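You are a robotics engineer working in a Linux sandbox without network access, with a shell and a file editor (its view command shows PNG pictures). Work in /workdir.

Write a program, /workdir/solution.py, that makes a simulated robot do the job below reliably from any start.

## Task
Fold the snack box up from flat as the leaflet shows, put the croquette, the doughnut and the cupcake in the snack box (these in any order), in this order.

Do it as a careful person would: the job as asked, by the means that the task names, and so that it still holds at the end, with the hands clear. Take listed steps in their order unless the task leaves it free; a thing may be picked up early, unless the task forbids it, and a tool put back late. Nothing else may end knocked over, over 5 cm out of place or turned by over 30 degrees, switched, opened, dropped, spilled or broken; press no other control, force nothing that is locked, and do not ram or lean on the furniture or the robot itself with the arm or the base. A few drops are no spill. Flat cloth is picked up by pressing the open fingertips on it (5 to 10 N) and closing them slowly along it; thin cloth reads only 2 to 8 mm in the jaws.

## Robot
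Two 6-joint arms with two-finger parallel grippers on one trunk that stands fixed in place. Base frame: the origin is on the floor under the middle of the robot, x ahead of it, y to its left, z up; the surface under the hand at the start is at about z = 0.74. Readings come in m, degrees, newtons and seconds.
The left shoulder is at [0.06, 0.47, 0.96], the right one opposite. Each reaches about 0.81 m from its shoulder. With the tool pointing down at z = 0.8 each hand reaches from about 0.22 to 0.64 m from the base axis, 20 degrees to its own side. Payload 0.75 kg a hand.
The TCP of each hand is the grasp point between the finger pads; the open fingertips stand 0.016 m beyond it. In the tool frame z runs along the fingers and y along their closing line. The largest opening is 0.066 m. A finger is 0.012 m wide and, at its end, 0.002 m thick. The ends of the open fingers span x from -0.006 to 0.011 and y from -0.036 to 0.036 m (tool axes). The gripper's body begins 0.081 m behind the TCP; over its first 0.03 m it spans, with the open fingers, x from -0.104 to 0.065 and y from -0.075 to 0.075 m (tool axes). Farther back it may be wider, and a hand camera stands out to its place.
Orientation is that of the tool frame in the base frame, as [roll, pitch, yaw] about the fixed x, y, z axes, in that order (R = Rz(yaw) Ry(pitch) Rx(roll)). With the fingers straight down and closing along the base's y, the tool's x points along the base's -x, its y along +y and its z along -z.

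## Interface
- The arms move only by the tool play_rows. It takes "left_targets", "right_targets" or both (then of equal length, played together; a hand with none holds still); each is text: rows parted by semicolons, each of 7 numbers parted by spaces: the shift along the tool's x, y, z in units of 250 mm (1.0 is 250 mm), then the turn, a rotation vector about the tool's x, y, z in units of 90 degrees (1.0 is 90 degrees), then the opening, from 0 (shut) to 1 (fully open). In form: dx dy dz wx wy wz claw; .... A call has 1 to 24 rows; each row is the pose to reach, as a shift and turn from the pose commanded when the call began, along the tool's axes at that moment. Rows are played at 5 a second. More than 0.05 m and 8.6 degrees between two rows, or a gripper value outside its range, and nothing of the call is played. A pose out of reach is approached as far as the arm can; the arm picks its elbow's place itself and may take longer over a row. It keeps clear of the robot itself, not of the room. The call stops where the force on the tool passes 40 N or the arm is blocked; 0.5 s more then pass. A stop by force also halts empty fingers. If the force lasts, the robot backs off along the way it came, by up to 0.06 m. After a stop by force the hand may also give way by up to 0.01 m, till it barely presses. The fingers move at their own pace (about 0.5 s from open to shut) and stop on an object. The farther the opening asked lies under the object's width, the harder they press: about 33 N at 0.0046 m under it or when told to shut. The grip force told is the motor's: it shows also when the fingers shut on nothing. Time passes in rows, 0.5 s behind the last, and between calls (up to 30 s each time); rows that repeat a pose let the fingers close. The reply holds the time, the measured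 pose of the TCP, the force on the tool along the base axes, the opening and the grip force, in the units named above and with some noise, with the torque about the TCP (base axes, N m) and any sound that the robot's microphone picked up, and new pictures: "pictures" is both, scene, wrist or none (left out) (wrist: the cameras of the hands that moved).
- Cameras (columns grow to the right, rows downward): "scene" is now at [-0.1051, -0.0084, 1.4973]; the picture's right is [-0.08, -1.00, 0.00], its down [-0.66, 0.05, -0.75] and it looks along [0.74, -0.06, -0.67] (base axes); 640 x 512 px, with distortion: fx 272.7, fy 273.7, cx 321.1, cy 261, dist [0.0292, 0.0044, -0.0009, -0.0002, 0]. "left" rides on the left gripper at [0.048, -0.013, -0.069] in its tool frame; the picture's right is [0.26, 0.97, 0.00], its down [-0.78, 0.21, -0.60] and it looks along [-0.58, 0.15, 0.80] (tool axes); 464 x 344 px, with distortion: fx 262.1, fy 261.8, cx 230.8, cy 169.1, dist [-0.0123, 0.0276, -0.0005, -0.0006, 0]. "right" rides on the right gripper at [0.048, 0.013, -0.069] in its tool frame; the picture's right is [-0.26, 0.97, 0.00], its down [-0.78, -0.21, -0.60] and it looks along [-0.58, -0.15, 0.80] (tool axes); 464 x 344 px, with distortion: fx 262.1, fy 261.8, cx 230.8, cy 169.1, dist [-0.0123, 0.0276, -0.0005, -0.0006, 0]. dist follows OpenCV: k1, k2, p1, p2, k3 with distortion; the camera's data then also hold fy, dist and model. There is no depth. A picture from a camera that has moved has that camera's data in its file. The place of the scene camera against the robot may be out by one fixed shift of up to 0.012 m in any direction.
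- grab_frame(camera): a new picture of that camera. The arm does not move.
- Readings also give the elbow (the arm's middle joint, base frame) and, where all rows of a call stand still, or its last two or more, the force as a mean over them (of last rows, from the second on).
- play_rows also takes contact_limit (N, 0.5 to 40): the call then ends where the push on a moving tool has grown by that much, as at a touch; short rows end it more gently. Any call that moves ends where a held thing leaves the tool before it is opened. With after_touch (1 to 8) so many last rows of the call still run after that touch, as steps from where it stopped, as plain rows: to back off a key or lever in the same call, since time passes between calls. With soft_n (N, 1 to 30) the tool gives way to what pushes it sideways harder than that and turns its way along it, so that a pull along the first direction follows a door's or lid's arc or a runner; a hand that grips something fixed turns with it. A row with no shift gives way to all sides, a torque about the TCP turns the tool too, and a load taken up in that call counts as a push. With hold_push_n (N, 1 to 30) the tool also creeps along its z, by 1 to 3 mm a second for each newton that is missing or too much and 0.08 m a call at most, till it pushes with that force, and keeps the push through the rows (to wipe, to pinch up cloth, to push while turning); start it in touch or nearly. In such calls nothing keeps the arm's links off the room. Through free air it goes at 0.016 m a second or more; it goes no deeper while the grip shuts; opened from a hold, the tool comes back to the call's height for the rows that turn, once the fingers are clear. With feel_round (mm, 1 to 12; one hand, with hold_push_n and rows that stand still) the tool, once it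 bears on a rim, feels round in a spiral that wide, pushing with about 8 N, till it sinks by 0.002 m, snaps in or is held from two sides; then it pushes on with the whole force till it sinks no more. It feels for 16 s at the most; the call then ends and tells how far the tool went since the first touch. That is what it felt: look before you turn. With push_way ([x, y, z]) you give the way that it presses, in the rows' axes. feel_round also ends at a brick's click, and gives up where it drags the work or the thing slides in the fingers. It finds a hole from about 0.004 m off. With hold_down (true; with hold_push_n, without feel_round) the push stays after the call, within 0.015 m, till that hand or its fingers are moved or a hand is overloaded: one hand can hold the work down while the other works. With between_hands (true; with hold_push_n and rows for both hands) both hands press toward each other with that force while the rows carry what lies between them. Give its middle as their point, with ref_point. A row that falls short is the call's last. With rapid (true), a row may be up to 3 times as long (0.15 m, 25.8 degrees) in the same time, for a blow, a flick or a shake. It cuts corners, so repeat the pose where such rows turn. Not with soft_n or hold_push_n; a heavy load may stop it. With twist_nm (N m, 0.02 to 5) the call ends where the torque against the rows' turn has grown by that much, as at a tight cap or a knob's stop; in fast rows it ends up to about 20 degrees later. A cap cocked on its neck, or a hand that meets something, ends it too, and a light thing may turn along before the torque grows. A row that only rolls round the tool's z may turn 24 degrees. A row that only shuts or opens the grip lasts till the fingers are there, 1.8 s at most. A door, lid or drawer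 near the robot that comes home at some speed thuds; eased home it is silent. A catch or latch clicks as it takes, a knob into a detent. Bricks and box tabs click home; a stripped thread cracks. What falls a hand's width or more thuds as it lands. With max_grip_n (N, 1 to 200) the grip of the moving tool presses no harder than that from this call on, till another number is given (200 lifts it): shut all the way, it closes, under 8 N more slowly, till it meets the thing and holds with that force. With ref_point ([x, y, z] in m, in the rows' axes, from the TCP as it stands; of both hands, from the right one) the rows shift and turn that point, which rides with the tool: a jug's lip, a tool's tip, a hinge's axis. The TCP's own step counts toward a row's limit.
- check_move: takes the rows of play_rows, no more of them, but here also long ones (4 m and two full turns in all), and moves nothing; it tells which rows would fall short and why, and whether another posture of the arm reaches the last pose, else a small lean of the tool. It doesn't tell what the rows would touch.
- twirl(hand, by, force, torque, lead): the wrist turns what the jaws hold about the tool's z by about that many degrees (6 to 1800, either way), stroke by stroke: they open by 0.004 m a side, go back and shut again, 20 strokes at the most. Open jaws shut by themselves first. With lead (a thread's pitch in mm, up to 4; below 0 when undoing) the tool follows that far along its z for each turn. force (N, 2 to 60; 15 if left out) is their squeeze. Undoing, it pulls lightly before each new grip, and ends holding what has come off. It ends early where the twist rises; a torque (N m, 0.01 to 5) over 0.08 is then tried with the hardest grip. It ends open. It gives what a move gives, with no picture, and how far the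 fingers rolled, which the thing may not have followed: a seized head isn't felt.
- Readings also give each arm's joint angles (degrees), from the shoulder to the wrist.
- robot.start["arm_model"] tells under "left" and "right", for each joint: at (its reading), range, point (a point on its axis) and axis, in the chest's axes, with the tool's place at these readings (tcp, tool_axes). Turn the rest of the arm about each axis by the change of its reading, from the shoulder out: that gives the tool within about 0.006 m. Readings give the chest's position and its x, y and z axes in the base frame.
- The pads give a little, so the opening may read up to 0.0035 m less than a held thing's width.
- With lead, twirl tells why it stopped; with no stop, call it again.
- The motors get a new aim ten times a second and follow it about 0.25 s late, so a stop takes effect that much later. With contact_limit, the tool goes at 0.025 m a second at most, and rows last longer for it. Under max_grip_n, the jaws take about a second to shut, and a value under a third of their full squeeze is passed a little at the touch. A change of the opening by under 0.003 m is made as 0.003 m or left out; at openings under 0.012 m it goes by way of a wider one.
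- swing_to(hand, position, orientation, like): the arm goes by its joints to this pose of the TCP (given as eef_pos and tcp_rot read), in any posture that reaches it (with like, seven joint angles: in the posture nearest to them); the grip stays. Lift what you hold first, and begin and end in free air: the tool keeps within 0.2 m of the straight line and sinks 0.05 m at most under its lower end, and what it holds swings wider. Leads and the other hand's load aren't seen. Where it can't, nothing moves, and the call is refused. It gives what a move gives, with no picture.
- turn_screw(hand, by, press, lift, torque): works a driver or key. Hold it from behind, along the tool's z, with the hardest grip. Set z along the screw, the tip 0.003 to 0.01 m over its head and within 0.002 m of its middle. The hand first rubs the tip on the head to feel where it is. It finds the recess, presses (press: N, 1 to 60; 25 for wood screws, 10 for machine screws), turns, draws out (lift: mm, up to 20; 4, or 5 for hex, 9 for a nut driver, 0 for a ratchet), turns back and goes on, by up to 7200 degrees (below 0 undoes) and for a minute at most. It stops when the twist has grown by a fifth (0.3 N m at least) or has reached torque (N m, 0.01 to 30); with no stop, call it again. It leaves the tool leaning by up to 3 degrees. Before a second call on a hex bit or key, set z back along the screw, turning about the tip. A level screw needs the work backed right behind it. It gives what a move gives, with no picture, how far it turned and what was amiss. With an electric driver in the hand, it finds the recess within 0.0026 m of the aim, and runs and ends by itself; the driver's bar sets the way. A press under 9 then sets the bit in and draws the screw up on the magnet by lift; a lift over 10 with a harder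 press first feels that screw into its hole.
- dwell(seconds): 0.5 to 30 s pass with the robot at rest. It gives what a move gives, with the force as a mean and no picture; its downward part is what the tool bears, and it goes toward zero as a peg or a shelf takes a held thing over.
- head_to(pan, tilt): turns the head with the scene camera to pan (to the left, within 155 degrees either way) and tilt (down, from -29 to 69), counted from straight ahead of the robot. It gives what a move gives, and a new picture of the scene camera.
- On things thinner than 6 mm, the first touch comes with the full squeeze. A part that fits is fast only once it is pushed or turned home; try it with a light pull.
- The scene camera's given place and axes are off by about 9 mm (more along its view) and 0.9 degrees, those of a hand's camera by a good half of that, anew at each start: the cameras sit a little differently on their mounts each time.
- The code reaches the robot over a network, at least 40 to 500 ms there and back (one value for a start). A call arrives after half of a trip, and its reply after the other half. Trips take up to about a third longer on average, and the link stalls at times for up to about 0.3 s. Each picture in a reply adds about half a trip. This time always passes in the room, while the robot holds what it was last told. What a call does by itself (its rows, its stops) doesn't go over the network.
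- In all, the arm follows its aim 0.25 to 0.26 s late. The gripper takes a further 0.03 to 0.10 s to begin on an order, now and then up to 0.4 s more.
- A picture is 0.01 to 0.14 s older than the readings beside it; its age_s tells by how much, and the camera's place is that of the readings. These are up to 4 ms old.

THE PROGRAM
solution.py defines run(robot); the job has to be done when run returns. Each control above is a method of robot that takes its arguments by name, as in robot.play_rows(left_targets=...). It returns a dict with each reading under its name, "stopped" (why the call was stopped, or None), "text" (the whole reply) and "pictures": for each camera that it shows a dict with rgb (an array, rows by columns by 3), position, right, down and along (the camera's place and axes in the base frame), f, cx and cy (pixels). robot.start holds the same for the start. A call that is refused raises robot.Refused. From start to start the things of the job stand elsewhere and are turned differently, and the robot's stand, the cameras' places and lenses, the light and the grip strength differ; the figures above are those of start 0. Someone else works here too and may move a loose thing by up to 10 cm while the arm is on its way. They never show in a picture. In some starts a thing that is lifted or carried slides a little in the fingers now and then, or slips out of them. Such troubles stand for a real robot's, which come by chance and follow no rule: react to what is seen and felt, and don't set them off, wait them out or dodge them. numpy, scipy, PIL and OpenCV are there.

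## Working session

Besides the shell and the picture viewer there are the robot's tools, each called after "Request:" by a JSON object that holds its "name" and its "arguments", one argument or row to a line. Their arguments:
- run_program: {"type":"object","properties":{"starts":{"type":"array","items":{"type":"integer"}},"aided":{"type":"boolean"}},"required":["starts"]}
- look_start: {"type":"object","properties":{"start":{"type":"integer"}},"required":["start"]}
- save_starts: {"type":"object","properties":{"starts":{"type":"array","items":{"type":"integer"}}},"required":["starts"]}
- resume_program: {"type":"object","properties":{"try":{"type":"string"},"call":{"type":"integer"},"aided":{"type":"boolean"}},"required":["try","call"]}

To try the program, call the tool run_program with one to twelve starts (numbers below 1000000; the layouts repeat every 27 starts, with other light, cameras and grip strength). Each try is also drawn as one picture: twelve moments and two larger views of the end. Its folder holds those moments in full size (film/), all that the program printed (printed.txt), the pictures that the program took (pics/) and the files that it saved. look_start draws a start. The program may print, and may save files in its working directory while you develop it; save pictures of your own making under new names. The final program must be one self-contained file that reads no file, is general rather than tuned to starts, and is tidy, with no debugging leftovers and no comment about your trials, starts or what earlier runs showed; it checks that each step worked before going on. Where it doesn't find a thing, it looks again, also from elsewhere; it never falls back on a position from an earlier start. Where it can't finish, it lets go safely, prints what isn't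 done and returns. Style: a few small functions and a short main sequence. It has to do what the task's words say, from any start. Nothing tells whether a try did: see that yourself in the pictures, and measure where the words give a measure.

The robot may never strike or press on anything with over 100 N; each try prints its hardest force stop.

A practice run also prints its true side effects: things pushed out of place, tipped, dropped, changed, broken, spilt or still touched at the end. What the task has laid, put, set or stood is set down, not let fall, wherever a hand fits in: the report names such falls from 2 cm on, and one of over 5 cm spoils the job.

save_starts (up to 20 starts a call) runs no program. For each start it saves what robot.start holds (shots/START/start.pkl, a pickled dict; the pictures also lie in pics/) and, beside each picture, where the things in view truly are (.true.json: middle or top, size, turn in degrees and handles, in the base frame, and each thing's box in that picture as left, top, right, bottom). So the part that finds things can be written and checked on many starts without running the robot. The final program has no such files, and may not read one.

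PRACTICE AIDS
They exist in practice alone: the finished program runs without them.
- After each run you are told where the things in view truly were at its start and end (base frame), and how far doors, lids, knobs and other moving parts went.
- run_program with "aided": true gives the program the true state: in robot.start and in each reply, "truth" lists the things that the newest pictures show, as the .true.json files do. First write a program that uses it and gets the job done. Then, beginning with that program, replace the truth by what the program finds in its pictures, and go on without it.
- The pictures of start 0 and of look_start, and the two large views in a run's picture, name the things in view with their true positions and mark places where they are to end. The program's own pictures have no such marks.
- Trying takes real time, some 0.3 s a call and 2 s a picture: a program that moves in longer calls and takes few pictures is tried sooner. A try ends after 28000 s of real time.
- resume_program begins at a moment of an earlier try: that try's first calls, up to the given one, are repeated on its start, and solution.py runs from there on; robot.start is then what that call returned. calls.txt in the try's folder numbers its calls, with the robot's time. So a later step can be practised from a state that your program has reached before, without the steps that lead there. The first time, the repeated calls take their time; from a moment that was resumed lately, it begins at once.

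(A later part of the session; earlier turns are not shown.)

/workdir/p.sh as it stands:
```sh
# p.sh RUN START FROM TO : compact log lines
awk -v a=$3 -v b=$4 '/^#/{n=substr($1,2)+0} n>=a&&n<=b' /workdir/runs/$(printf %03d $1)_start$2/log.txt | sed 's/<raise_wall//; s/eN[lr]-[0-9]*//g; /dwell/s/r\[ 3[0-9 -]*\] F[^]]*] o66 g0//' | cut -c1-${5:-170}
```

Request:
{"name": "run_program", "arguments": {
  "starts": [0,7,9,11,12,13,14,15],
  "aided": true
}}

```text
start 0: the program ran to its end; ended at 1215 s after 641 calls; force stops 0; side effects: none; picture: runs/076_start0/film.png
truly, at the start (base frame, m): snack box middle [0.482, 0.097, 0.741], turned -136.0 degrees; croquette middle [0.579, -0.261, 0.759], turned -73.0 degrees; snack box inside top [0.485, 0.094, 0.743], turned -136.0 degrees; doughnut middle [0.498, -0.286, 0.756], turned -73.0 degrees; cupcake middle [0.413, -0.312, 0.763], turned -73.0 degrees; snack box right front ear middle [0.33, 0.075, 0.741], turned to 0.0 degrees (shut 90.0, open 0.0); snack box right wall top middle [0.374, -0.007, 0.741], turned to 0.0 degrees (shut 90.0, open 0.0); snack box right inner wall middle [0.355, -0.026, 0.741], turned to 0.0 degrees (shut 90.0, open 0.0); cake tray middle [0.498, -0.286, 0.746], turned -73.0 degrees; snack box right outer wall middle [0.394, 0.012, 0.741], turned to 0.0 degrees (shut 90.0, open 0.0); snack box front wall middle [0.419, 0.162, 0.741], turned to 0.0 degrees (shut 90.0, open 0.0); snack box right back ear middle [0.455, -0.054, 0.741], turned to 0.0 degrees (shut 90.0, open 0.0); snack box back wall middle [0.545, 0.032, 0.741], turned to 0.0 degrees (shut 90.0, open 0.0); snack box left front ear middle [0.509, 0.248, 0.741], turned to 0.0 degrees (shut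 90.0, open 0.0); snack box left outer wall middle [0.57, 0.182, 0.741], turned to 0.0 degrees (shut 90.0, open 0.0)
truly, at the end (base frame, m): snack box middle [0.415, 0.034, 0.741], turned 178.0 degrees; croquette middle [0.407, 0.027, 0.758], turned -91.0 degrees; snack box inside top [0.414, 0.03, 0.743], turned 178.0 degrees; doughnut middle [0.36, 0.038, 0.755], turned -99.0 degrees; cupcake middle [0.467, 0.041, 0.762], turned -96.0 degrees; cake tray middle [0.497, -0.286, 0.746], turned -73.0 degrees; snack box front wall middle [0.417, 0.101, 0.766], turned to 89.5 degrees (shut 90.0, open 0.0); snack box right wall top middle [0.319, 0.037, 0.789], turned to 90.7 degrees (shut 90.0, open 0.0); snack box right inner wall middle [0.323, 0.037, 0.766], turned to 88.5 degrees (shut 90.0, open 0.0); snack box right outer wall middle [0.316, 0.038, 0.766], turned to 89.4 degrees (shut 90.0, open 0.0); snack box back wall middle [0.412, -0.032, 0.766], turned to 90.3 degrees (shut 90.0, open 0.0); snack box left front ear middle [0.511, 0.068, 0.765], turned to 89.6 degrees (shut 90.0, open 0.0); snack box left wall top middle [0.51, 0.031, 0.789], turned to 92.0 degrees (shut 90.0, open 0.0)
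truly, parts that move: snack box right front ear turns from 90 (shut) to 0 (open) degrees: 0 at the start, -16.9 to 138.7 on the way, 89.5 at the end; snack box right wall top turns from 90 (shut) to 0 (open) degrees: 0 at the start, -0.1 to 99.3 on the way, 90.7 at the end; snack box right inner wall turns from 90 (shut) to 0 (open) degrees: 0 at the start, 0 to 105.3 on the way, 88.5 at the end; snack box right outer wall turns from 90 (shut) to 0 (open) degrees: 0 at the start, 0 to 90.7 on the way, 89.4 at the end; snack box front wall turns from 90 (shut) to 0 (open) degrees: 0 at the start, 0 to 144.1 on the way, 89.5 at the end; snack box right back ear turns from 90 (shut) to 0 (open) degrees: 0 at the start, 0 to 140.1 on the way, 89.6 at the end; snack box back wall turns from 90 (shut) to 0 (open) degrees: 0 at the start, 0 to 128.9 on the way, 90.3 at the end; snack box left front ear turns from 90 (shut) to 0 (open) degrees: 0 at the start, -16.9 to 141 on the way, 89.6 at the end

start 7: the program ran to its end; ended at 1094 s after 630 calls; force stops 1, the hardest at 40 N; side effects: none; picture: runs/076_start7/film.png
truly, at the start (base frame, m): snack box middle [0.327, 0.101, 0.741], turned -131.0 degrees; croquette middle [0.375, -0.237, 0.759], turned 59.0 degrees; snack box inside top [0.33, 0.098, 0.743], turned -131.0 degrees; doughnut middle [0.448, -0.281, 0.756], turned 59.0 degrees; cupcake middle [0.523, -0.327, 0.763], turned 59.0 degrees; snack box right outer wall middle [0.246, 0.009, 0.741], turned to 0.0 degrees (shut 90.0, open 0.0); cake tray middle [0.448, -0.281, 0.746], turned 59.0 degrees; snack box right wall top middle [0.228, -0.012, 0.741], turned to 0.0 degrees (shut 90.0, open 0.0); snack box right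 back ear middle [0.311, -0.052, 0.741], turned to 0.0 degrees (shut 90.0, open 0.0); snack box back wall middle [0.395, 0.041, 0.741], turned to 0.0 degrees (shut 90.0, open 0.0); snack box right inner wall middle [0.21, -0.032, 0.741], turned to 0.0 degrees (shut 90.0, open 0.0); snack box front wall middle [0.259, 0.16, 0.741], turned to 0.0 degrees (shut 90.0, open 0.0); snack box left outer wall middle [0.408, 0.192, 0.741], turned to 0.0 degrees (shut 90.0, open 0.0); snack box left back ear middle [0.476, 0.135, 0.741], turned to 0.0 degrees (shut 90.0, open 0.0); snack box left front ear middle [0.342, 0.253, 0.741], turned to 0.0 degrees (shut 90.0, open 0.0); snack box left wall top middle [0.426, 0.213, 0.741], turned to 0.0 degrees (shut 90.0, open 0.0)
truly, at the end (base frame, m): snack box middle [0.412, 0.03, 0.741], turned 175.0 degrees; croquette middle [0.403, 0.028, 0.758], turned 86.0 degrees; snack box inside top [0.411, 0.026, 0.743], turned 175.0 degrees; doughnut middle [0.466, 0.038, 0.755], turned 30.0 degrees; cupcake middle [0.358, 0.037, 0.762], turned 38.0 degrees; cake tray middle [0.448, -0.281, 0.746], turned 59.0 degrees; snack box front wall middle [0.417, 0.096, 0.766], turned to 89.5 degrees (shut 90.0, open 0.0); snack box right wall top middle [0.317, 0.038, 0.789], turned to 92.9 degrees (shut 90.0, open 0.0); snack box right outer wall middle [0.313, 0.038, 0.766], turned to 89.4 degrees (shut 90.0, open 0.0); snack box right inner wall middle [0.32, 0.038, 0.766], turned to 86.2 degrees (shut 90.0, open 0.0); snack box back wall middle [0.406, -0.036, 0.766], turned to 90.6 degrees (shut 90.0, open 0.0); snack box left front ear middle [0.51, 0.059, 0.765], turned to 89.6 degrees (shut 90.0, open 0.0); snack box left wall top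 middle [0.506, 0.022, 0.79], turned to 80.9 degrees (shut 90.0, open 0.0)
truly, parts that move: snack box right outer wall turns from 90 (shut) to 0 (open) degrees: 0 at the start, 0 to 90.7 on the way, 89.4 at the end; snack box right wall top turns from 90 (shut) to 0 (open) degrees: 0 at the start, -0.1 to 99.2 on the way, 92.9 at the end; snack box right back ear turns from 90 (shut) to 0 (open) degrees: 0 at the start, 0 to 136.3 on the way, 89.6 at the end; snack box back wall turns from 90 (shut) to 0 (open) degrees: 0 at the start, 0 to 128.9 on the way, 90.6 at the end; snack box right inner wall turns from 90 (shut) to 0 (open) degrees: 0 at the start, 0 to 98.1 on the way, 86.2 at the end; snack box front wall turns from 90 (shut) to 0 (open) degrees: 0 at the start, 0 to 144.1 on the way, 89.5 at the end; snack box left outer wall turns from 90 (shut) to 0 (open) degrees: 0 at the start, 0 to 90.6 on the way, 89.5 at the end; snack box left back ear turns from 90 (shut) to 0 (open) degrees: 0 at the start, 0 to 142.8 on the way, 89.6 at the end

start 9: the program ran to its end; ended at 884 s after 621 calls; force stops 0; side effects: none; picture: runs/076_start9/film.png
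truly, at the start (base frame, m): snack box middle [0.413, 0.252, 0.741], turned 72.0 degrees; croquette middle [0.596, -0.232, 0.759], turned -74.0 degrees; snack box inside top [0.409, 0.253, 0.743], turned 72.0 degrees; doughnut middle [0.514, -0.255, 0.756], turned -74.0 degrees; cupcake middle [0.429, -0.279, 0.763], turned -74.0 degrees; snack box left outer wall middle [0.375, 0.135, 0.741], turned to 0.0 degrees (shut 90.0, open 0.0); snack box left wall top middle [0.366, 0.109, 0.741], turned to 0.0 degrees (shut 90.0, open 0.0); snack box left back ear middle [0.289, 0.161, 0.741], turned to 0.0 degrees (shut 90.0, open 0.0); snack box back wall middle [0.326, 0.28, 0.741], turned to 0.0 degrees (shut 90.0, open 0.0); snack box left inner wall middle [0.358, 0.084, 0.741], turned to 0.0 degrees (shut 90.0, open 0.0); snack box left front ear middle [0.459, 0.106, 0.741], turned to 0.0 degrees (shut 90.0, open 0.0); snack box front wall middle [0.499, 0.224, 0.741], turned to 0.0 degrees (shut 90.0, open 0.0); snack box right outer wall middle [0.451, 0.368, 0.741], turned to 0.0 degrees (shut 90.0, open 0.0); snack box right back ear middle [0.366, 0.397, 0.741], turned to 0.0 degrees (shut 90.0, open 0.0); snack box right wall top middle [0.459, 0.394, 0.741], turned to 0.0 degrees (shut 90.0, open 0.0); snack box right front ear middle [0.536, 0.342, 0.741], turned to 0.0 degrees (shut 90.0, open 0.0)
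truly, at the end (base frame, m): snack box middle [0.391, 0.032, 0.741], turned -2.0 degrees; croquette middle [0.383, 0.029, 0.758], turned -92.0 degrees; snack box inside top [0.391, 0.036, 0.743], turned -2.0 degrees; doughnut middle [0.445, 0.034, 0.755], turned -101.0 degrees; cupcake middle [0.335, 0.034, 0.762], turned -104.0 degrees; cake tray middle [0.514, -0.255, 0.746], turned -74.0 degrees; snack box back wall middle [0.393, 0.099, 0.766], turned to 89.5 degrees (shut 90.0, open 0.0); snack box left wall top middle [0.296, 0.035, 0.79], turned to 81.4 degrees (shut 90.0, open 0.0); snack box front wall middle [0.389, -0.034, 0.766], turned to 90.7 degrees (shut 90.0, open 0.0); snack box left inner wall middle [0.3, 0.035, 0.767], turned to 97.6 degrees (shut 90.0, open 0.0); snack box left outer wall middle [0.293, 0.035, 0.766], turned to 89.5 degrees (shut 90.0, open 0.0); snack box right back ear middle [0.487, 0.066, 0.765], turned to 89.6 degrees (shut 90.0, open 0.0); snack box right wall top middle [0.486, 0.029, 0.79], turned to 85.7 degrees (shut 90.0, open 0.0); snack box right inner wall middle [0.482, 0.029, 0.766], turned to 93.4 degrees (shut 90.0, open 0.0); snack box right outer wall middle [0.49, 0.029, 0.766], turned to 89.4 degrees (shut 90.0, open 0.0)
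truly, parts that move: snack box left outer wall turns from 90 (shut) to 0 (open) degrees: 0 at the start, 0 to 90.8 on the way, 89.5 at the end; snack box left wall top turns from 90 (shut) to 0 (open) degrees: 0 at the start, 0 to 99 on the way, 81.4 at the end; snack box left back ear turns from 90 (shut) to 0 (open) degrees: 0 at the start, -17.8 to 138.5 on the way, 89.6 at the end; snack box back wall turns from 90 (shut) to 0 (open) degrees: 0 at the start, 0 to 144.5 on the way, 89.5 at the end; snack box left inner wall turns from 90 (shut) to 0 (open) degrees: 0 at the start, 0 to 110 on the way, 97.6 at the end; snack box left front ear turns from 90 (shut) to 0 (open) degrees: 0 at the start, 0 to 138.6 on the way, 89.6 at the end; snack box front wall turns from 90 (shut) to 0 (open) degrees: 0 at the start, 0 to 128.1 on the way, 90.7 at the end; snack box right outer wall turns from 90 (shut) to 0 (open) degrees: 0 at the start, 0 to 90.6 on the way, 89.4 at the end

start 11: the program ran to its end; ended at 767 s after 516 calls; force stops 3, the hardest at 40 N; side effects: snack box back is still touched; picture: runs/076_start11/film.png
truly, at the start (base frame, m): snack box middle [0.377, 0.148, 0.741], turned -56.0 degrees; croquette middle [0.54, -0.245, 0.759], turned -63.0 degrees; snack box inside top [0.38, 0.15, 0.743], turned -56.0 degrees; doughnut middle [0.464, -0.283, 0.756], turned -63.0 degrees; cupcake middle [0.385, -0.323, 0.763], turned -63.0 degrees; snack box front wall middle [0.302, 0.097, 0.741], turned to 0.0 degrees (shut 90.0, open 0.0); snack box right front ear middle [0.372, -0.005, 0.741], turned to 0.0 degrees (shut 90.0, open 0.0); snack box right outer wall middle [0.446, 0.046, 0.741], turned to 0.0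 degrees (shut 90.0, open 0.0); snack box right wall top middle [0.461, 0.023, 0.741], turned to 0.0 degrees (shut 90.0, open 0.0); snack box right inner wall middle [0.476, 0.001, 0.741], turned to 0.0 degrees (shut 90.0, open 0.0); cake tray middle [0.464, -0.283, 0.746], turned -63.0 degrees; snack box back wall middle [0.452, 0.198, 0.741], turned to 0.0 degrees (shut 90.0, open 0.0); snack box right back ear middle [0.521, 0.095, 0.741], turned to 0.0 degrees (shut 90.0, open 0.0); snack box left front ear middle [0.234, 0.201, 0.741], turned to 0.0 degrees (shut 90.0, open 0.0); snack box left outer wall middle [0.309, 0.249, 0.741], turned to 0.0 degrees (shut 90.0, open 0.0); snack box left wall top middle [0.294, 0.272, 0.741], turned to 0.0 degrees (shut 90.0, open 0.0)
truly, at the end (base frame, m): snack box middle [0.42, 0.082, 0.741], turned -88.0 degrees; croquette middle [0.54, -0.245, 0.759], turned -63.0 degrees; snack box inside top [0.424, 0.082, 0.743], turned -88.0 degrees; doughnut middle [0.464, -0.283, 0.756], turned -63.0 degrees; cupcake middle [0.385, -0.323, 0.763], turned -63.0 degrees; snack box back wall middle [0.485, 0.084, 0.766], turned to 92.0 degrees (shut 90.0, open 0.0); snack box left back ear middle [0.481, 0.208, 0.764], turned to 0.1 degrees (shut 90.0, open 0.0); snack box right wall top middle [0.423, -0.046, 0.782], turned to 42.3 degrees (shut 90.0, open 0.0); snack box right front ear middle [0.382, -0.018, 0.767], turned to 82.1 degrees (shut 90.0, open 0.0); snack box right inner wall middle [0.423, -0.023, 0.792], turned to 70.8 degrees (shut 90.0, open 0.0); snack box left outer wall middle [0.416, 0.205, 0.742], turned to 0.3 degrees (shut 90.0, open 0.0); snack box right outer wall middle [0.423, -0.031, 0.76], turned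 to 50.7 degrees (shut 90.0, open 0.0); snack box right back ear middle [0.459, -0.012, 0.763], turned to 89.3 degrees (shut 90.0, open 0.0); snack box front wall middle [0.35, 0.08, 0.766], turned to 83.7 degrees (shut 90.0, open 0.0); snack box left wall top middle [0.415, 0.232, 0.742], turned to 0.9 degrees (shut 90.0, open 0.0); snack box left front ear middle [0.347, 0.204, 0.764], turned to -0.5 degrees (shut 90.0, open 0.0)
truly, parts that move: snack box front wall turns from 90 (shut) to 0 (open) degrees: 0 at the start, 0 to 142.8 on the way, 83.7 at the end; snack box right front ear turns from 90 (shut) to 0 (open) degrees: 0 at the start, -13.4 to 139.3 on the way, 82.1 at the end; snack box right outer wall turns from 90 (shut) to 0 (open) degrees: 0 at the start, -2.9 to 93.6 on the way, 50.7 at the end; snack box right wall top turns from 90 (shut) to 0 (open) degrees: 0 at the start, 0 to 68.6 on the way, 42.3 at the end; snack box right inner wall turns from 90 (shut) to 0 (open) degrees: 0 at the start, 0 to 120.1 on the way, 70.8 at the end; snack box back wall turns from 90 (shut) to 0 (open) degrees: 0 at the start, 0 to 130.1 on the way, 92 at the end; snack box right back ear turns from 90 (shut) to 0 (open) degrees: 0 at the start, -40.9 to 126.1 on the way, 89.3 at the end; snack box left front ear turns from 90 (shut) to 0 (open) degrees: 0 at the start, -13.4 to 0.2 on the way, -0.5 at the end

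start 12: the program ran to its end; ended at 246 s after 137 calls; force stops 0; side effects: none; picture: runs/076_start12/film.png
truly, at the start (base frame, m): snack box middle [0.386, 0.219, 0.741], turned 126.0 degrees; croquette middle [0.472, -0.147, 0.759], turned 43.0 degrees; snack box inside top [0.383, 0.217, 0.743], turned 126.0 degrees; doughnut middle [0.53, -0.209, 0.756], turned 43.0 degrees; cupcake middle [0.59, -0.274, 0.763], turned 43.0 degrees; snack box back wall middle [0.313, 0.166, 0.741], turned to 0.0 degrees (shut 90.0, open 0.0); snack box left outer wall middle [0.459, 0.121, 0.741], turned to 0.0 degrees (shut 90.0, open 0.0); snack box left back ear middle [0.388, 0.066, 0.741], turned to 0.0 degrees (shut 90.0, open 0.0); snack box front wall middle [0.459, 0.273, 0.741], turned to 0.0 degrees (shut 90.0, open 0.0); snack box left wall top middle [0.475, 0.099, 0.741], turned to 0.0 degrees (shut 90.0, open 0.0); snack box right outer wall middle [0.314, 0.318, 0.741], turned to 0.0 degrees (shut 90.0, open 0.0); snack box left front ear middle [0.532, 0.172, 0.741], turned to 0.0 degrees (shut 90.0, open 0.0); snack box left inner wall middle [0.491, 0.077, 0.741], turned to 0.0 degrees (shut 90.0, open 0.0); cake tray middle [0.53, -0.209, 0.746], turned 43.0 degrees; snack box right back ear middle [0.241, 0.267, 0.741], turned to 0.0 degrees (shut 90.0, open 0.0); snack box right wall top middle [0.298, 0.34, 0.741], turned to 0.0 degrees (shut 90.0, open 0.0)
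truly, at the end (base frame, m): snack box middle [0.322, 0.477, 0.742], turned 63.0 degrees; croquette middle [0.472, -0.147, 0.759], turned 43.0 degrees; snack box inside top [0.318, 0.479, 0.743], turned 63.0 degrees; doughnut middle [0.53, -0.209, 0.756], turned 43.0 degrees; cupcake middle [0.59, -0.274, 0.763], turned 43.0 degrees; snack box front wall middle [0.402, 0.436, 0.746], turned to 9.8 degrees (shut 90.0, open 0.0); snack box right front ear middle [0.456, 0.547, 0.749], turned to 7.8 degrees (shut 90.0, open 0.0); snack box right outer wall middle [0.377, 0.586, 0.743], turned to 4.5 degrees (shut 90.0, open 0.0); snack box right wall top middle [0.389, 0.61, 0.746], turned to 0.4 degrees (shut 90.0, open 0.0); snack box right inner wall middle [0.402, 0.634, 0.748], turned to 0.6 degrees (shut 90.0, open 0.0); snack box back wall middle [0.259, 0.509, 0.765], turned to 81.1 degrees (shut 90.0, open 0.0); snack box right back ear middle [0.313, 0.62, 0.764], turned to -5.6 degrees (shut 90.0, open 0.0); snack box left front ear middle [0.345, 0.326, 0.745], turned to -0.4 degrees (shut 90.0, open 0.0); snack box left outer wall middle [0.266, 0.368, 0.742], turned to 0.1 degrees (shut 90.0, open 0.0); snack box left wall top middle [0.254, 0.343, 0.742], turned to -0.1 degrees (shut 90.0, open 0.0); snack box left inner wall middle [0.242, 0.319, 0.742], turned to -0.1 degrees (shut 90.0, open 0.0)
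truly, parts that move: snack box back wall turns from 90 (shut) to 0 (open) degrees: 0 at the start, 0 to 144.8 on the way, 81.1 at the end; snack box left outer wall turns from 90 (shut) to 0 (open) degrees: 0 at the start, 0 to 1 on the way, 0.1 at the end; snack box left back ear turns from 90 (shut) to 0 (open) degrees: 0 at the start, -18.6 to 0.1 on the way, -6.2 at the end; snack box front wall turns from 90 (shut) to 0 (open) degrees: 0 at the start, 0 to 26.8 on the way, 9.8 at the end; snack box left wall top turns from 90 (shut) to 0 (open) degrees: 0 at the start, -0.1 to 0 on the way, -0.1 at the end; snack box right outer wall turns from 90 (shut) to 0 (open) degrees: 0 at the start, 0 to 15.8 on the way, 4.5 at the end; snack box left front ear turns from 90 (shut) to 0 (open) degrees: 0 at the start, -0.4 to 0.7 on the way, -0.4 at the end; snack box left inner wall turns from 90 (shut) to 0 (open) degrees: 0 at the start, -0.1 to 0 on the way, -0.1 at the end

start 13: the program ran to its end; ended at 956 s after 601 calls; force stops 0; side effects: none; picture: runs/076_start13/film.png
truly, at the start (base frame, m): snack box middle [0.371, 0.14, 0.741], turned 82.0 degrees; croquette middle [0.382, -0.226, 0.759], turned -24.0 degrees; snack box inside top [0.367, 0.14, 0.743], turned 82.0 degrees; doughnut middle [0.348, -0.304, 0.756], turned -24.0 degrees; cupcake middle [0.313, -0.385, 0.763], turned -24.0 degrees; snack box left outer wall middle [0.354, 0.018, 0.741], turned to 0.0 degrees (shut 90.0, open 0.0); snack box left wall top middle [0.35, -0.009, 0.741], turned to 0.0 degrees (shut 90.0, open 0.0); snack box left back ear middle [0.265, 0.03, 0.741], turned to 0.0 degrees (shut 90.0, open 0.0); cake tray middle [0.348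, -0.304, 0.746], turned -24.0 degrees; snack box back wall middle [0.282, 0.153, 0.741], turned to 0.0 degrees (shut 90.0, open 0.0); snack box left inner wall middle [0.346, -0.035, 0.741], turned to 0.0 degrees (shut 90.0, open 0.0); snack box left front ear middle [0.442, 0.004, 0.741], turned to 0.0 degrees (shut 90.0, open 0.0); snack box front wall middle [0.461, 0.126, 0.741], turned to 0.0 degrees (shut 90.0, open 0.0); snack box right outer wall middle [0.389, 0.261, 0.741], turned to 0.0 degrees (shut 90.0, open 0.0); snack box right back ear middle [0.301, 0.275, 0.741], turned to 0.0 degrees (shut 90.0, open 0.0); snack box right wall top middle [0.393, 0.288, 0.741], turned to 0.0 degrees (shut 90.0, open 0.0)
truly, at the end (base frame, m): snack box middle [0.379, 0.054, 0.741], turned 0.0 degrees; croquette middle [0.374, 0.056, 0.758], turned 91.0 degrees; snack box inside top [0.379, 0.058, 0.743], turned 0.0 degrees; doughnut middle [0.428, 0.06, 0.755], turned -55.0 degrees; cupcake middle [0.325, 0.058, 0.762], turned -44.0 degrees; cake tray middle [0.348, -0.304, 0.746], turned -23.0 degrees; snack box back wall middle [0.378, 0.121, 0.766], turned to 89.5 degrees (shut 90.0, open 0.0); snack box left wall top middle [0.283, 0.054, 0.789], turned to 93.6 degrees (shut 90.0, open 0.0); snack box right back ear middle [0.474, 0.092, 0.765], turned to 89.6 degrees (shut 90.0, open 0.0); snack box left inner wall middle [0.287, 0.054, 0.766], turned to 85.5 degrees (shut 90.0, open 0.0); snack box left outer wall middle [0.28, 0.054, 0.766], turned to 89.4 degrees (shut 90.0, open 0.0); snack box right wall top middle [0.474, 0.055, 0.79], turned to 88.4 degrees (shut 90.0, open 0.0); snack box right inner wall middle [0.47, 0.055, 0.766], turned to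 90.7 degrees (shut 90.0, open 0.0); snack box right outer wall middle [0.477, 0.055, 0.766], turned to 89.4 degrees (shut 90.0, open 0.0); snack box front wall middle [0.379, -0.012, 0.766], turned to 90.1 degrees (shut 90.0, open 0.0)
truly, parts that move: snack box left outer wall turns from 90 (shut) to 0 (open) degrees: 0 at the start, 0 to 90.8 on the way, 89.4 at the end; snack box left wall top turns from 90 (shut) to 0 (open) degrees: 0 at the start, -0.1 to 99.2 on the way, 93.6 at the end; snack box left back ear turns from 90 (shut) to 0 (open) degrees: 0 at the start, -18 to 145.3 on the way, 89.6 at the end; snack box back wall turns from 90 (shut) to 0 (open) degrees: 0 at the start, 0 to 144.6 on the way, 89.5 at the end; snack box left inner wall turns from 90 (shut) to 0 (open) degrees: 0 at the start, -0.1 to 100.3 on the way, 85.5 at the end; snack box left front ear turns from 90 (shut) to 0 (open) degrees: 0 at the start, 0 to 135.5 on the way, 89.6 at the end; snack box front wall turns from 90 (shut) to 0 (open) degrees: 0 at the start, 0 to 128.4 on the way, 90.1 at the end; snack box right outer wall turns from 90 (shut) to 0 (open) degrees: 0 at the start, 0 to 90.6 on the way, 89.4 at the end

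start 14: the program ran to its end; ended at 961 s after 638 calls; force stops 1, the hardest at 40 N; side effects: none; picture: runs/076_start14/film.png
truly, at the start (base frame, m): snack box middle [0.412, 0.004, 0.741], turned -131.0 degrees; croquette middle [0.527, -0.312, 0.759], turned -81.0 degrees; snack box inside top [0.415, 0.001, 0.743], turned -131.0 degrees; doughnut middle [0.443, -0.325, 0.756], turned -81.0 degrees; cupcake middle [0.356, -0.339, 0.763], turned -81.0 degrees; snack box right front ear middle [0.263, -0.031, 0.741], turned to 0.0 degrees (shut 90.0, open 0.0); snack box front wall middle [0.344, 0.063, 0.741], turned to 0.0 degrees (shut 90.0, open 0.0); snack box right outer wall middle [0.331, -0.088, 0.741], turned to 0.0 degrees (shut 90.0, open 0.0); snack box right wall top middle [0.313, -0.109, 0.741], turned to 0.0 degrees (shut 90.0, open 0.0); cake tray middle [0.443, -0.325, 0.746], turned -81.0 degrees; snack box right inner wall middle [0.295, -0.129, 0.741], turned to 0.0 degrees (shut 90.0, open 0.0); snack box left front ear middle [0.427, 0.156, 0.741], turned to 0.0 degrees (shut 90.0, open 0.0); snack box right back ear middle [0.397, -0.149, 0.741], turned to 0.0 degrees (shut 90.0, open 0.0); snack box back wall middle [0.48, -0.056, 0.741], turned to 0.0 degrees (shut 90.0, open 0.0); snack box left outer wall middle [0.493, 0.095, 0.741], turned to 0.0 degrees (shut 90.0, open 0.0); snack box left wall top middle [0.511, 0.116, 0.741], turned to 0.0 degrees (shut 90.0, open 0.0)
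truly, at the end (base frame, m): snack box middle [0.392, 0.025, 0.741], turned 180.0 degrees; croquette middle [0.387, 0.02, 0.758], turned -91.0 degrees; snack box inside top [0.392, 0.021, 0.743], turned 180.0 degrees; doughnut middle [0.337, 0.022, 0.755], turned -100.0 degrees; cupcake middle [0.448, 0.028, 0.762], turned -102.0 degrees; cake tray middle [0.443, -0.325, 0.746], turned -81.0 degrees; snack box front wall middle [0.392, 0.092, 0.766], turned to 89.5 degrees (shut 90.0, open 0.0); snack box back wall middle [0.392, -0.041, 0.766], turned to 90.4 degrees (shut 90.0, open 0.0); snack box right wall top middle [0.296, 0.025, 0.79], turned to 81.1 degrees (shut 90.0, open 0.0); snack box right inner wall middle [0.3, 0.025, 0.767], turned to 98.0 degrees (shut 90.0, open 0.0); snack box left front ear middle [0.487, 0.062, 0.765], turned to 89.6 degrees (shut 90.0, open 0.0); snack box right outer wall middle [0.293, 0.025, 0.766], turned to 89.5 degrees (shut 90.0, open 0.0); snack box left wall top middle [0.487, 0.025, 0.79], turned to 86.9 degrees (shut 90.0, open 0.0); snack box left inner wall middle [0.483, 0.025, 0.766], turned to 92.2 degrees (shut 90.0, open 0.0)
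truly, parts that move: snack box right front ear turns from 90 (shut) to 0 (open) degrees: 0 at the start, -15.1 to 135.8 on the way, 89.6 at the end; snack box front wall turns from 90 (shut) to 0 (open) degrees: 0 at the start, 0 to 143.6 on the way, 89.5 at the end; snack box right outer wall turns from 90 (shut) to 0 (open) degrees: 0 at the start, 0 to 90.8 on the way, 89.5 at the end; snack box right wall top turns from 90 (shut) to 0 (open) degrees: 0 at the start, -0.1 to 99.2 on the way, 81.1 at the end; snack box right inner wall turns from 90 (shut) to 0 (open) degrees: 0 at the start, 0 to 110 on the way, 98 at the end; snack box left front ear turns from 90 (shut) to 0 (open) degrees: 0 at the start, -15.1 to 142.9 on the way, 89.6 at the end; snack box right back ear turns from 90 (shut) to 0 (open) degrees: 0 at the start, 0 to 140.1 on the way, 89.6 at the end; snack box back wall turns from 90 (shut) to 0 (open) degrees: 0 at the start, 0 to 127.7 on the way, 90.4 at the end

start 15: the program ran to its end; ended at 971 s after 607 calls; force stops 0; side effects: none; picture: runs/076_start15/film.png
truly, at the start (base frame, m): snack box middle [0.344, 0.155, 0.741], turned -142.0 degrees; croquette middle [0.388, -0.213, 0.759], turned 69.0 degrees; snack box inside top [0.347, 0.151, 0.743], turned -142.0 degrees; doughnut middle [0.467, -0.243, 0.756], turned 69.0 degrees; cupcake middle [0.549, -0.274, 0.763], turned 69.0 degrees; snack box back wall middle [0.4, 0.083, 0.741], turned to 0.0 degrees (shut 90.0, open 0.0); snack box right back ear middle [0.301, 0.008, 0.741], turned to 0.0 degrees (shut 90.0, open 0.0); snack box right outer wall middle [0.248, 0.079, 0.741], turned to 0.0 degrees (shut 90.0, open 0.0); snack box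 right wall top middle [0.226, 0.063, 0.741], turned to 0.0 degrees (shut 90.0, open 0.0); snack box right inner wall middle [0.205, 0.046, 0.741], turned to 0.0 degrees (shut 90.0, open 0.0); snack box front wall middle [0.289, 0.226, 0.741], turned to 0.0 degrees (shut 90.0, open 0.0); snack box left back ear middle [0.497, 0.16, 0.741], turned to 0.0 degrees (shut 90.0, open 0.0); snack box left outer wall middle [0.441, 0.23, 0.741], turned to 0.0 degrees (shut 90.0, open 0.0); cake tray middle [0.467, -0.243, 0.746], turned 69.0 degrees; snack box left wall top middle [0.463, 0.247, 0.741], turned to 0.0 degrees (shut 90.0, open 0.0); snack box left front ear middle [0.388, 0.301, 0.741], turned to 0.0 degrees (shut 90.0, open 0.0)
truly, at the end (base frame, m): snack box middle [0.391, 0.031, 0.741], turned -180.0 degrees; croquette middle [0.389, 0.03, 0.758], turned 89.0 degrees; snack box inside top [0.391, 0.027, 0.743], turned -180.0 degrees; doughnut middle [0.337, 0.031, 0.755], turned 38.0 degrees; cupcake middle [0.451, 0.039, 0.762], turned 54.0 degrees; cake tray middle [0.467, -0.244, 0.746], turned 69.0 degrees; snack box front wall middle [0.391, 0.097, 0.766], turned to 89.5 degrees (shut 90.0, open 0.0); snack box right wall top middle [0.296, 0.03, 0.79], turned to 83.1 degrees (shut 90.0, open 0.0); snack box left front ear middle [0.486, 0.068, 0.765], turned to 89.6 degrees (shut 90.0, open 0.0); snack box right inner wall middle [0.3, 0.03, 0.767], turned to 96.0 degrees (shut 90.0, open 0.0); snack box right outer wall middle [0.293, 0.03, 0.766], turned to 89.4 degrees (shut 90.0, open 0.0); snack box back wall middle [0.392, -0.036, 0.766], turned to 90.4 degrees (shut 90.0, open 0.0); snack box leaflet middle [0.682, 0.187, 0.873], turned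 -107.0 degrees; snack box left wall top middle [0.487, 0.031, 0.79], turned to 89.2 degrees (shut 90.0, open 0.0); snack box left inner wall middle [0.483, 0.031, 0.766], turned to 89.9 degrees (shut 90.0, open 0.0); snack box left outer wall middle [0.49, 0.031, 0.766], turned to 89.4 degrees (shut 90.0, open 0.0)
truly, parts that move: snack box back wall turns from 90 (shut) to 0 (open) degrees: 0 at the start, 0 to 129 on the way, 90.4 at the end; snack box right back ear turns from 90 (shut) to 0 (open) degrees: 0 at the start, 0 to 138.9 on the way, 89.6 at the end; snack box right outer wall turns from 90 (shut) to 0 (open) degrees: 0 at the start, 0 to 90.8 on the way, 89.4 at the end; snack box right wall top turns from 90 (shut) to 0 (open) degrees: 0 at the start, -0.1 to 99.2 on the way, 83.1 at the end; snack box right inner wall turns from 90 (shut) to 0 (open) degrees: 0 at the start, 0 to 101.1 on the way, 96 at the end; snack box front wall turns from 90 (shut) to 0 (open) degrees: 0 at the start, 0 to 143.5 on the way, 89.5 at the end; snack box left back ear turns from 90 (shut) to 0 (open) degrees: 0 at the start, -0.4 to 141.5 on the way, 89.6 at the end; snack box left outer wall turns from 90 (shut) to 0 (open) degrees: 0 at the start, 0 to 90.6 on the way, 89.4 at the end
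```

```bash
cd /workdir; for s in 11 12; do echo "--- $s"; cut -c1-190 runs/076_start$s/out.txt | grep -v "scene y"; done
```

```text
--- 11
== init #3 5s [377 148 y34] 
  pinch_wall #76 1.0 o3 [418 285 y26] N84
 ! #118 187s lever_wall:658<fold_long_wall l[471 298 31] F[-2 1 1] o48 g0 [397 304 y0] F14 N83 stopped in row 3 (left hand): the force on the tool passed its limit a 
  pinch_wall #162 1.0 o2 [358 300 y2] F87 N83
== walls #173 275s [406 313 y0] F76 N78
== hold1 #191 299s [401 157 y0] F86 N78
 look#193 d[ 9 -2] y-4 dz4 w[0.5 0.6] q0.75 F85/86
 ! #224 348s settle:511<fold_ear r[522 40 66] F[2 2 1] o0 g0 [418 161 y3] F87 N84 eFr-17 eNr6 stopped in row 4 (right hand): the force on the tool passed its limit 
 look#236 d[-5 -4] y3 dz-3 w[-2. -2.4] q0.77 F90/88
 ! #261 404s fold_ear:869<fold_ears r[520 38 95] F[1 2 0] o0 g26 [416 160 y2] F88 N80 eFr31 eNr81 right hand out of reach, approached as far as the arm can: row 5 (row 5: joint 2 at its end 
 ! #263 406s settle:511<fold_ear r[518 36 74] F[-6 -5 2] o0 g26 [416 160 y2] F88 N80 eFr31 eNr81 right hand out of reach, approached as far as the arm can: row 1 (row 1: joint 2 at its end (
 ! #264 406s settle:511<fold_ear r[519 37 71] F[ 4 2 -1] o0 g26 [417 160 y2] F88 N80 eFr31 eNr81 right hand out of reach, approached as far as the arm can: row 1 (row 1: joint 2 at its end (
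 ! #265 407s settle:511<fold_ear r[519 36 72] F[-4 -3 0] o0 g26 [417 160 y2] F88 N80 eFr31 eNr81 right hand out of reach, approached as far as the arm can: row 1 (row 1: joint 2 at its end (
 ! #266 408s settle:506<fold_ear r[520 37 62] F[3 2 0] o0 g26 [417 160 y2] F88 N80 eFr31 eNr81 right hand out of reach, approached as far as the arm can: row 2 (row 2: joint 2 at its end (1 
 ! #267 409s settle:511<fold_ear r[521 37 62] F[1 2 1] o0 g26 [417 160 y2] F88 N80 eFr31 eNr81 right hand out of reach, approached as far as the arm can: row 1 (row 1: joint 2 at its end (1 
 ! #268 410s settle:511<fold_ear r[520 36 56] F[2 0 0] o0 g26 [417 160 y2] F88 N80 eFr31 eNr81 right hand out of reach, approached as far as the arm can: row 1 (row 1: joint 2 at its end (1 
 ! #269 410s settle:511<fold_ear r[519 36 52] F[-1 0 1] o0 g26 [417 160 y2] F88 N80 eFr31 eNr81 right hand out of reach, approached as far as the arm can: row 1 (row 1: joint 2 at its end (1
== ears1 #286 438s [417 161 y2] F88 N80 eFr73 eNr81
 look#316 d[-4 -3] y1 dz-1 w[-2.6 0.3] q0.79 F94/87 or50/49
== raise1 #316 481s [426 165 y1] F87 N79 or49 eFr84 eNr81
== slide1 #324 496s [393 80 y-1] F80 N79 or48 eFr78 eNr81
  roll_flap #347 1.0 o45 [396 79 y0] F82 N82 or88 sr55 ir101 eFr89 eNr89
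 ! #349 531s squeeze_flap:958<lock_flap r[392 -19 22] F[0 2 2] o24 g0 [395 75 y0] F82 N82 or89 sr55 ir108 eFr89 eNr89 stopped in row 3 (right hand): the held thing left the tool; the comma 
 ! #352 534s squeeze_flap:958<lock_flap r[392 -22 23] F[-1 -1 1] o10 g3 [396 77 y0 t1] F83 N83 or90 sr59 ir119 eFr90 eNr90 stopped in row 3 (right hand): the held thing left the tool; the co
  squeeze_flap #355 1.0 o8 [396 77 y0] F83 N83 or90 sr60 ir119 eFr90 eNr90
 ! #406 610s follow:520<roll_flap r[404 -47 57] F[ 0 -2 7] o32 g0 [410 95 y-2] F87 N87 or41 sr66 ir59 eFr100 eNr100 stopped in row 5 (right hand): the force on the tool passed its limit 
  roll_flap #406 0.0 o32 [410 95 y-2] F87 N87 or41 sr66 ir59 eFr100 eNr100
  roll_flap #430 1.0 o44 [420 87 y1] F92 N85 or88 sr61 ir102 eFr90 eNr89
  squeeze_flap #436 1.0 o8 [420 86 y1] F92 N85 or90 sr66 ir114 eFr90 eNr90
  roll_flap #483 1.0 o44 [419 83 y2] F92 N85 or87 sr56 ir99 eFr90 eNr89
 ! #487 727s squeeze_flap:958<lock_flap r[429 -15 22] F[-1 0 1] o9 g2 [420 84 y2] F92 N85 or90 sr65 ir115 eFr90 eNr90 stopped in row 3 (right hand): the held thing left the tool; the comma 
  squeeze_flap #490 1.0 o8 [420 84 y1] F92 N85 or90 sr66 ir114 eFr90 eNr90
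 look#514 d[ 8 -2] y-4 dz13 w[-3.9 4. ] q0.76 
FAILED roll1 an end wall does not lock [420 82 y2] F92 N84 or51 sr42 ir71 eFr89 eNr82
--- 12
== init #3 5s [386 219 y36] 
  pinch_wall #81 1.0 o3 [421 290 y32] N81
 look#94 d[1 0] y0 dz3 w[-0.6 2.4] q0.98 F-2/1 N77/85
 look#127 d[ 53 -72] y-0 dz1 w[-0.9 0.8] q0.46 F101/10 N77/84
 look#129 d[ 54 -167] y-1 dz-1 w[-0.9 1.1] q0.45 F100/10 N55/84
 look#131 d[ 62 -89] y-0 dz7 w[0.3 1.3] q0.51 F101/10 N64/84
== walls #131 234s [354 401 y-1 t36] F10 N84 eNl-6 eNr-6
 ! #133 239s view:545<look l[425 462 80] F[-2 -1 1] o66 g0 [322 477 y-27] F10 N81 ol4 eFl8 eNl-6 eNr-6 heard: thud
 look#133 d[ 124 -195] y33 dz1 w[ 2.3 -0.8] q0.16 F115/10 N70/81
 look#135 d[ 177 -281] y53 dz-5 w[-0.4 2.7] q0.32 F105/10 N61/81
 look#137 d[ 108 -215] y39 dz-2 w[ 1.6 -1.1] q0.15 F97/10 N69/81
FAILED hold1 the box is not to be seen [322 477 y-27] F10 N81 ol4 eFl8 eNl-6 eNr-6
```

View /workdir/runs/076_start12/film.png

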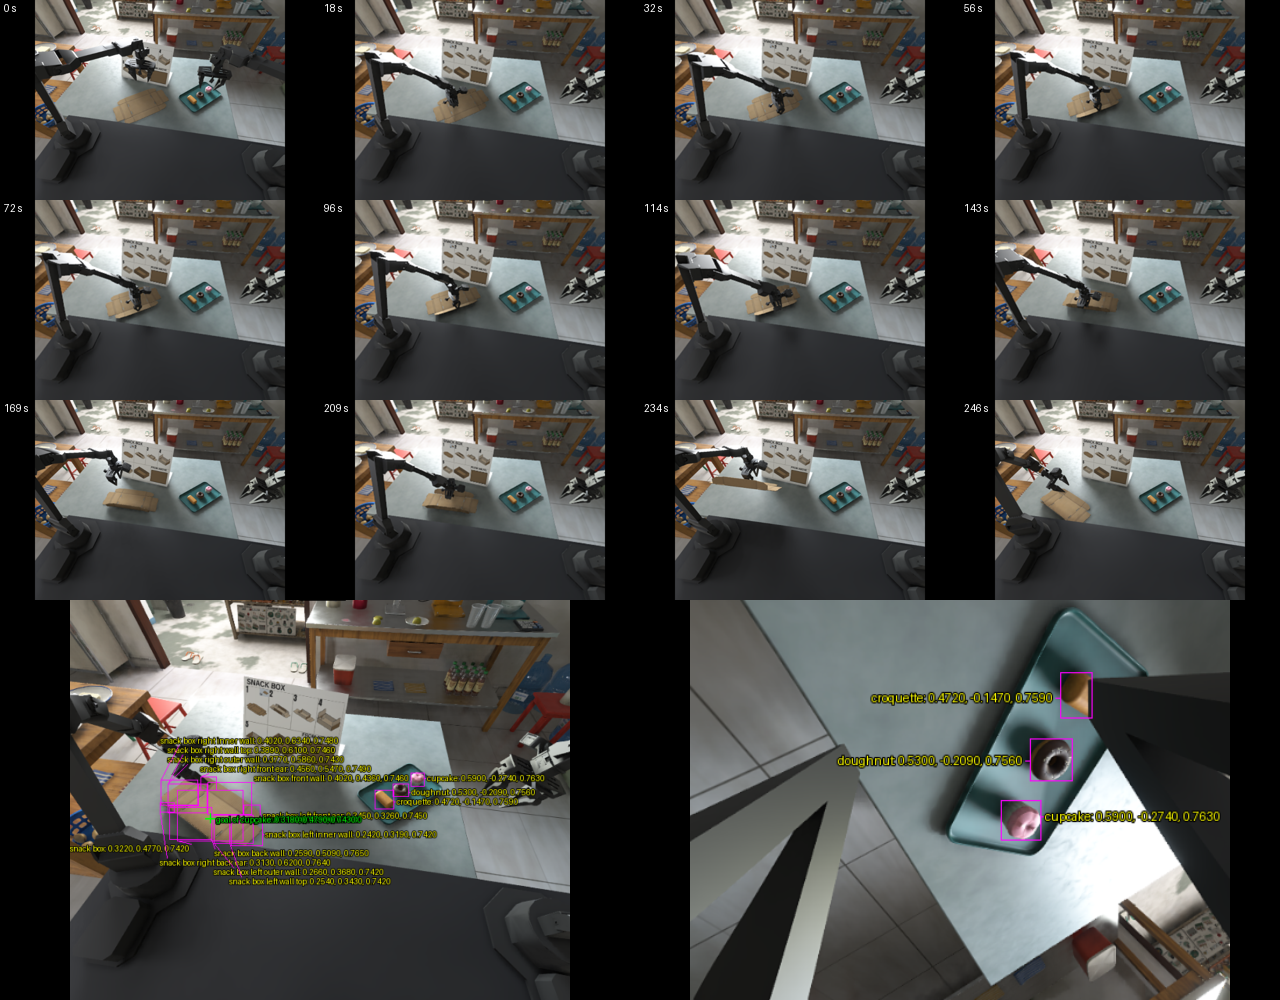

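```bash
cd /workdir; ./p.sh 76 12 93 131 190
```

```text
#93 168s view:544<look l[443 376 163] F[-4 0 0] o66 g0 [400 306 y-1] N85   
#94 169s view:545<look l[444 376 163] F[-1 1 0] o66 g0 [400 306 y-1] N85   
>>  look#94 d[1 0] y0 dz3 w[-0.6 2.4] q0.98 F-2/1 N77/85
#95 172s touch_down:601<pin_floor l[491 300 90] F[-3 1 1] o66 g0 [400 306 y-1] N85   
#96 173s settle:506<touch_down l[496 296 42] F[1 0 1] o66 g0 [400 306 y-1] N85  
#97 174s settle:511<touch_down l[490 301 27] F[1 1 0] o66 g0 [400 306 y-1] N85  
#98 175s touch_down:603<pin_floor l[490 301 22] F[ 0 -1 2] o66 g0 [400 306 y-1] N85  touch 
#99 177s pin_floor:625<lever_wall l[491 301 22] F[-11 5 25] o66 g0 [400 306 y-1] N85  
#100 179s pin_floor:629<lever_wall l[490 301 23] F[-1 1 20] o66 g0 [401 306 y-1] N85  
#101 180s pin_floor:629<lever_wall l[490 301 23] F[ 2 1 20] o66 g0 [401 306 y-1] N85  
#102 181s pin_floor:629<lever_wall l[489 301 24] F[ 5 1 20] o65 g0 [401 306 y-1] N85  
#103 183s pin_floor:629<lever_wall l[489 301 24] F[ 6 1 22] o65 g0 [401 306 y-1] N85  
#104 184s pin_floor:629<lever_wall l[488 301 24] F[ 9 0 22] o64 g0 [401 306 y-1] N85  
#105 185s pin_floor:629<lever_wall l[488 301 24] F[10 0 21] o64 g0 [400 306 y-1] N85  
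#106 186s pin_floor:635<lever_wall l[486 300 24] F[ 8 2 22] o64 g0 [398 305 y-1] N85  
#107 188s pin_floor:635<lever_wall l[485 300 23] F[ 6 2 20] o64 g0 [396 305 y-1] N85  
#108 189s pin_floor:635<lever_wall l[485 300 23] F[ 6 4 22] o64 g0 [396 305 y-1] N85  
#109 190s pin_floor:635<lever_wall l[485 300 22] F[ 6 3 23] o64 g0 [396 305 y-1] N85  
#110 191s pin_floor:635<lever_wall l[485 300 22] F[ 5 3 23] o64 g0 [396 305 y-1] N85  
#111 192s pin_floor:635<lever_wall l[485 300 21] F[ 4 2 23] o64 g0 [396 305 y-1] N85  
#112 193s pin_floor:635<lever_wall l[486 301 20] F[ 6 2 23] o64 g0 [396 305 y-1] N85  
#113 194s pin_floor:635<lever_wall l[485 301 20] F[ 7 2 22] o64 g0 [395 305 y-1] N85  
#114 195s pin_floor:635<lever_wall l[485 301 19] F[ 6 2 22] o64 g0 [395 305 y-1] N85  
#115 197s pin_floor:635<lever_wall l[485 300 18] F[ 6 3 23] o65 g0 [394 305 y-1] N85  
#116 198s pin_floor:635<lever_wall l[485 300 18] F[ 7 2 22] o65 g0 [394 305 y-1] N85  
#117 199s pin_floor:635<lever_wall l[484 301 17] F[ 6 2 22] o65 g0 [393 304 y-1] N85  
#118 200s pin_floor:635<lever_wall l[485 301 17] F[ 4 2 22] o65 g0 [393 304 y-1] N85  
#119 201s pin_floor:635<lever_wall l[484 301 17] F[ 0 3 24] o66 g0 [392 304 y-1] N85  
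#120 202s lever_wall:645<fold_long_wall l[484 301 17] F[10 -2 22] o49 g4 [393 304 y-1] N85  
#121 205s lever_wall:651<fold_long_wall l[479 300 21] F[13 -1 25] o47 g15 [391 304 y-1] F10 N85  
#122 207s lever_wall:651<fold_long_wall l[474 299 25] F[12 0 25] o47 g14 [390 304 y-1] F20 N85  
#123 209s lever_wall:651<fold_long_wall l[467 297 27] F[11 0 23] o46 g12 [386 304 y0] F27 N84  
#124 213s lever_wall:655<fold_long_wall l[466 297 27] F[10 0 23] o46 g12 r[ 333 -377 242] F[-1 0 0] o66 g0 [386 304 y-1] F27 N84  
#125 216s lever_wall:658<fold_long_wall l[464 310 82] F[-4 1 1] o66 g0 [376 316 y-1 t36] F10 N84   
#126 218s view:544<look l[444 379 150] F[ 3 -1 -2] o66 g0 [357 384 y-1 t37] F10 N84   
#127 219s view:545<look l[443 379 151] F[ 2 -1 -1] o66 g0 [356 384 y-1 t37] F10 N84   
>>  look#127 d[ 53 -72] y-0 dz1 w[-0.9 0.8] q0.46 F101/10 N77/84
#128 224s view:544<look l[435 405 188] F[ 0 -1 -3] o66 g0 [348 409 y-1 t38] F10 N84   
#129 225s view:545<look l[434 405 189] F[ 0 0 -4] o66 g0 [348 409 y-1 t38] F10 N84   
>>  look#129 d[ 54 -167] y-1 dz-1 w[-0.9 1.1] q0.45 F100/10 N55/84
#130 233s view:544<look l[443 396 181] F[-1 0 1] o66 g0 [354 401 y-1 t36] F10 N84   
#131 234s view:545<look l[442 396 179] F[0 0 1] o66 g0 [354 401 y-1 t36] F10 N84   
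>>  look#131 d[ 62 -89] y-0 dz7 w[0.3 1.3] q0.51 F101/10 N64/84
>>       scene y-10.5 q0.14
>> == walls #131 234s [354 401 y-1 t36] F10 N84  
```

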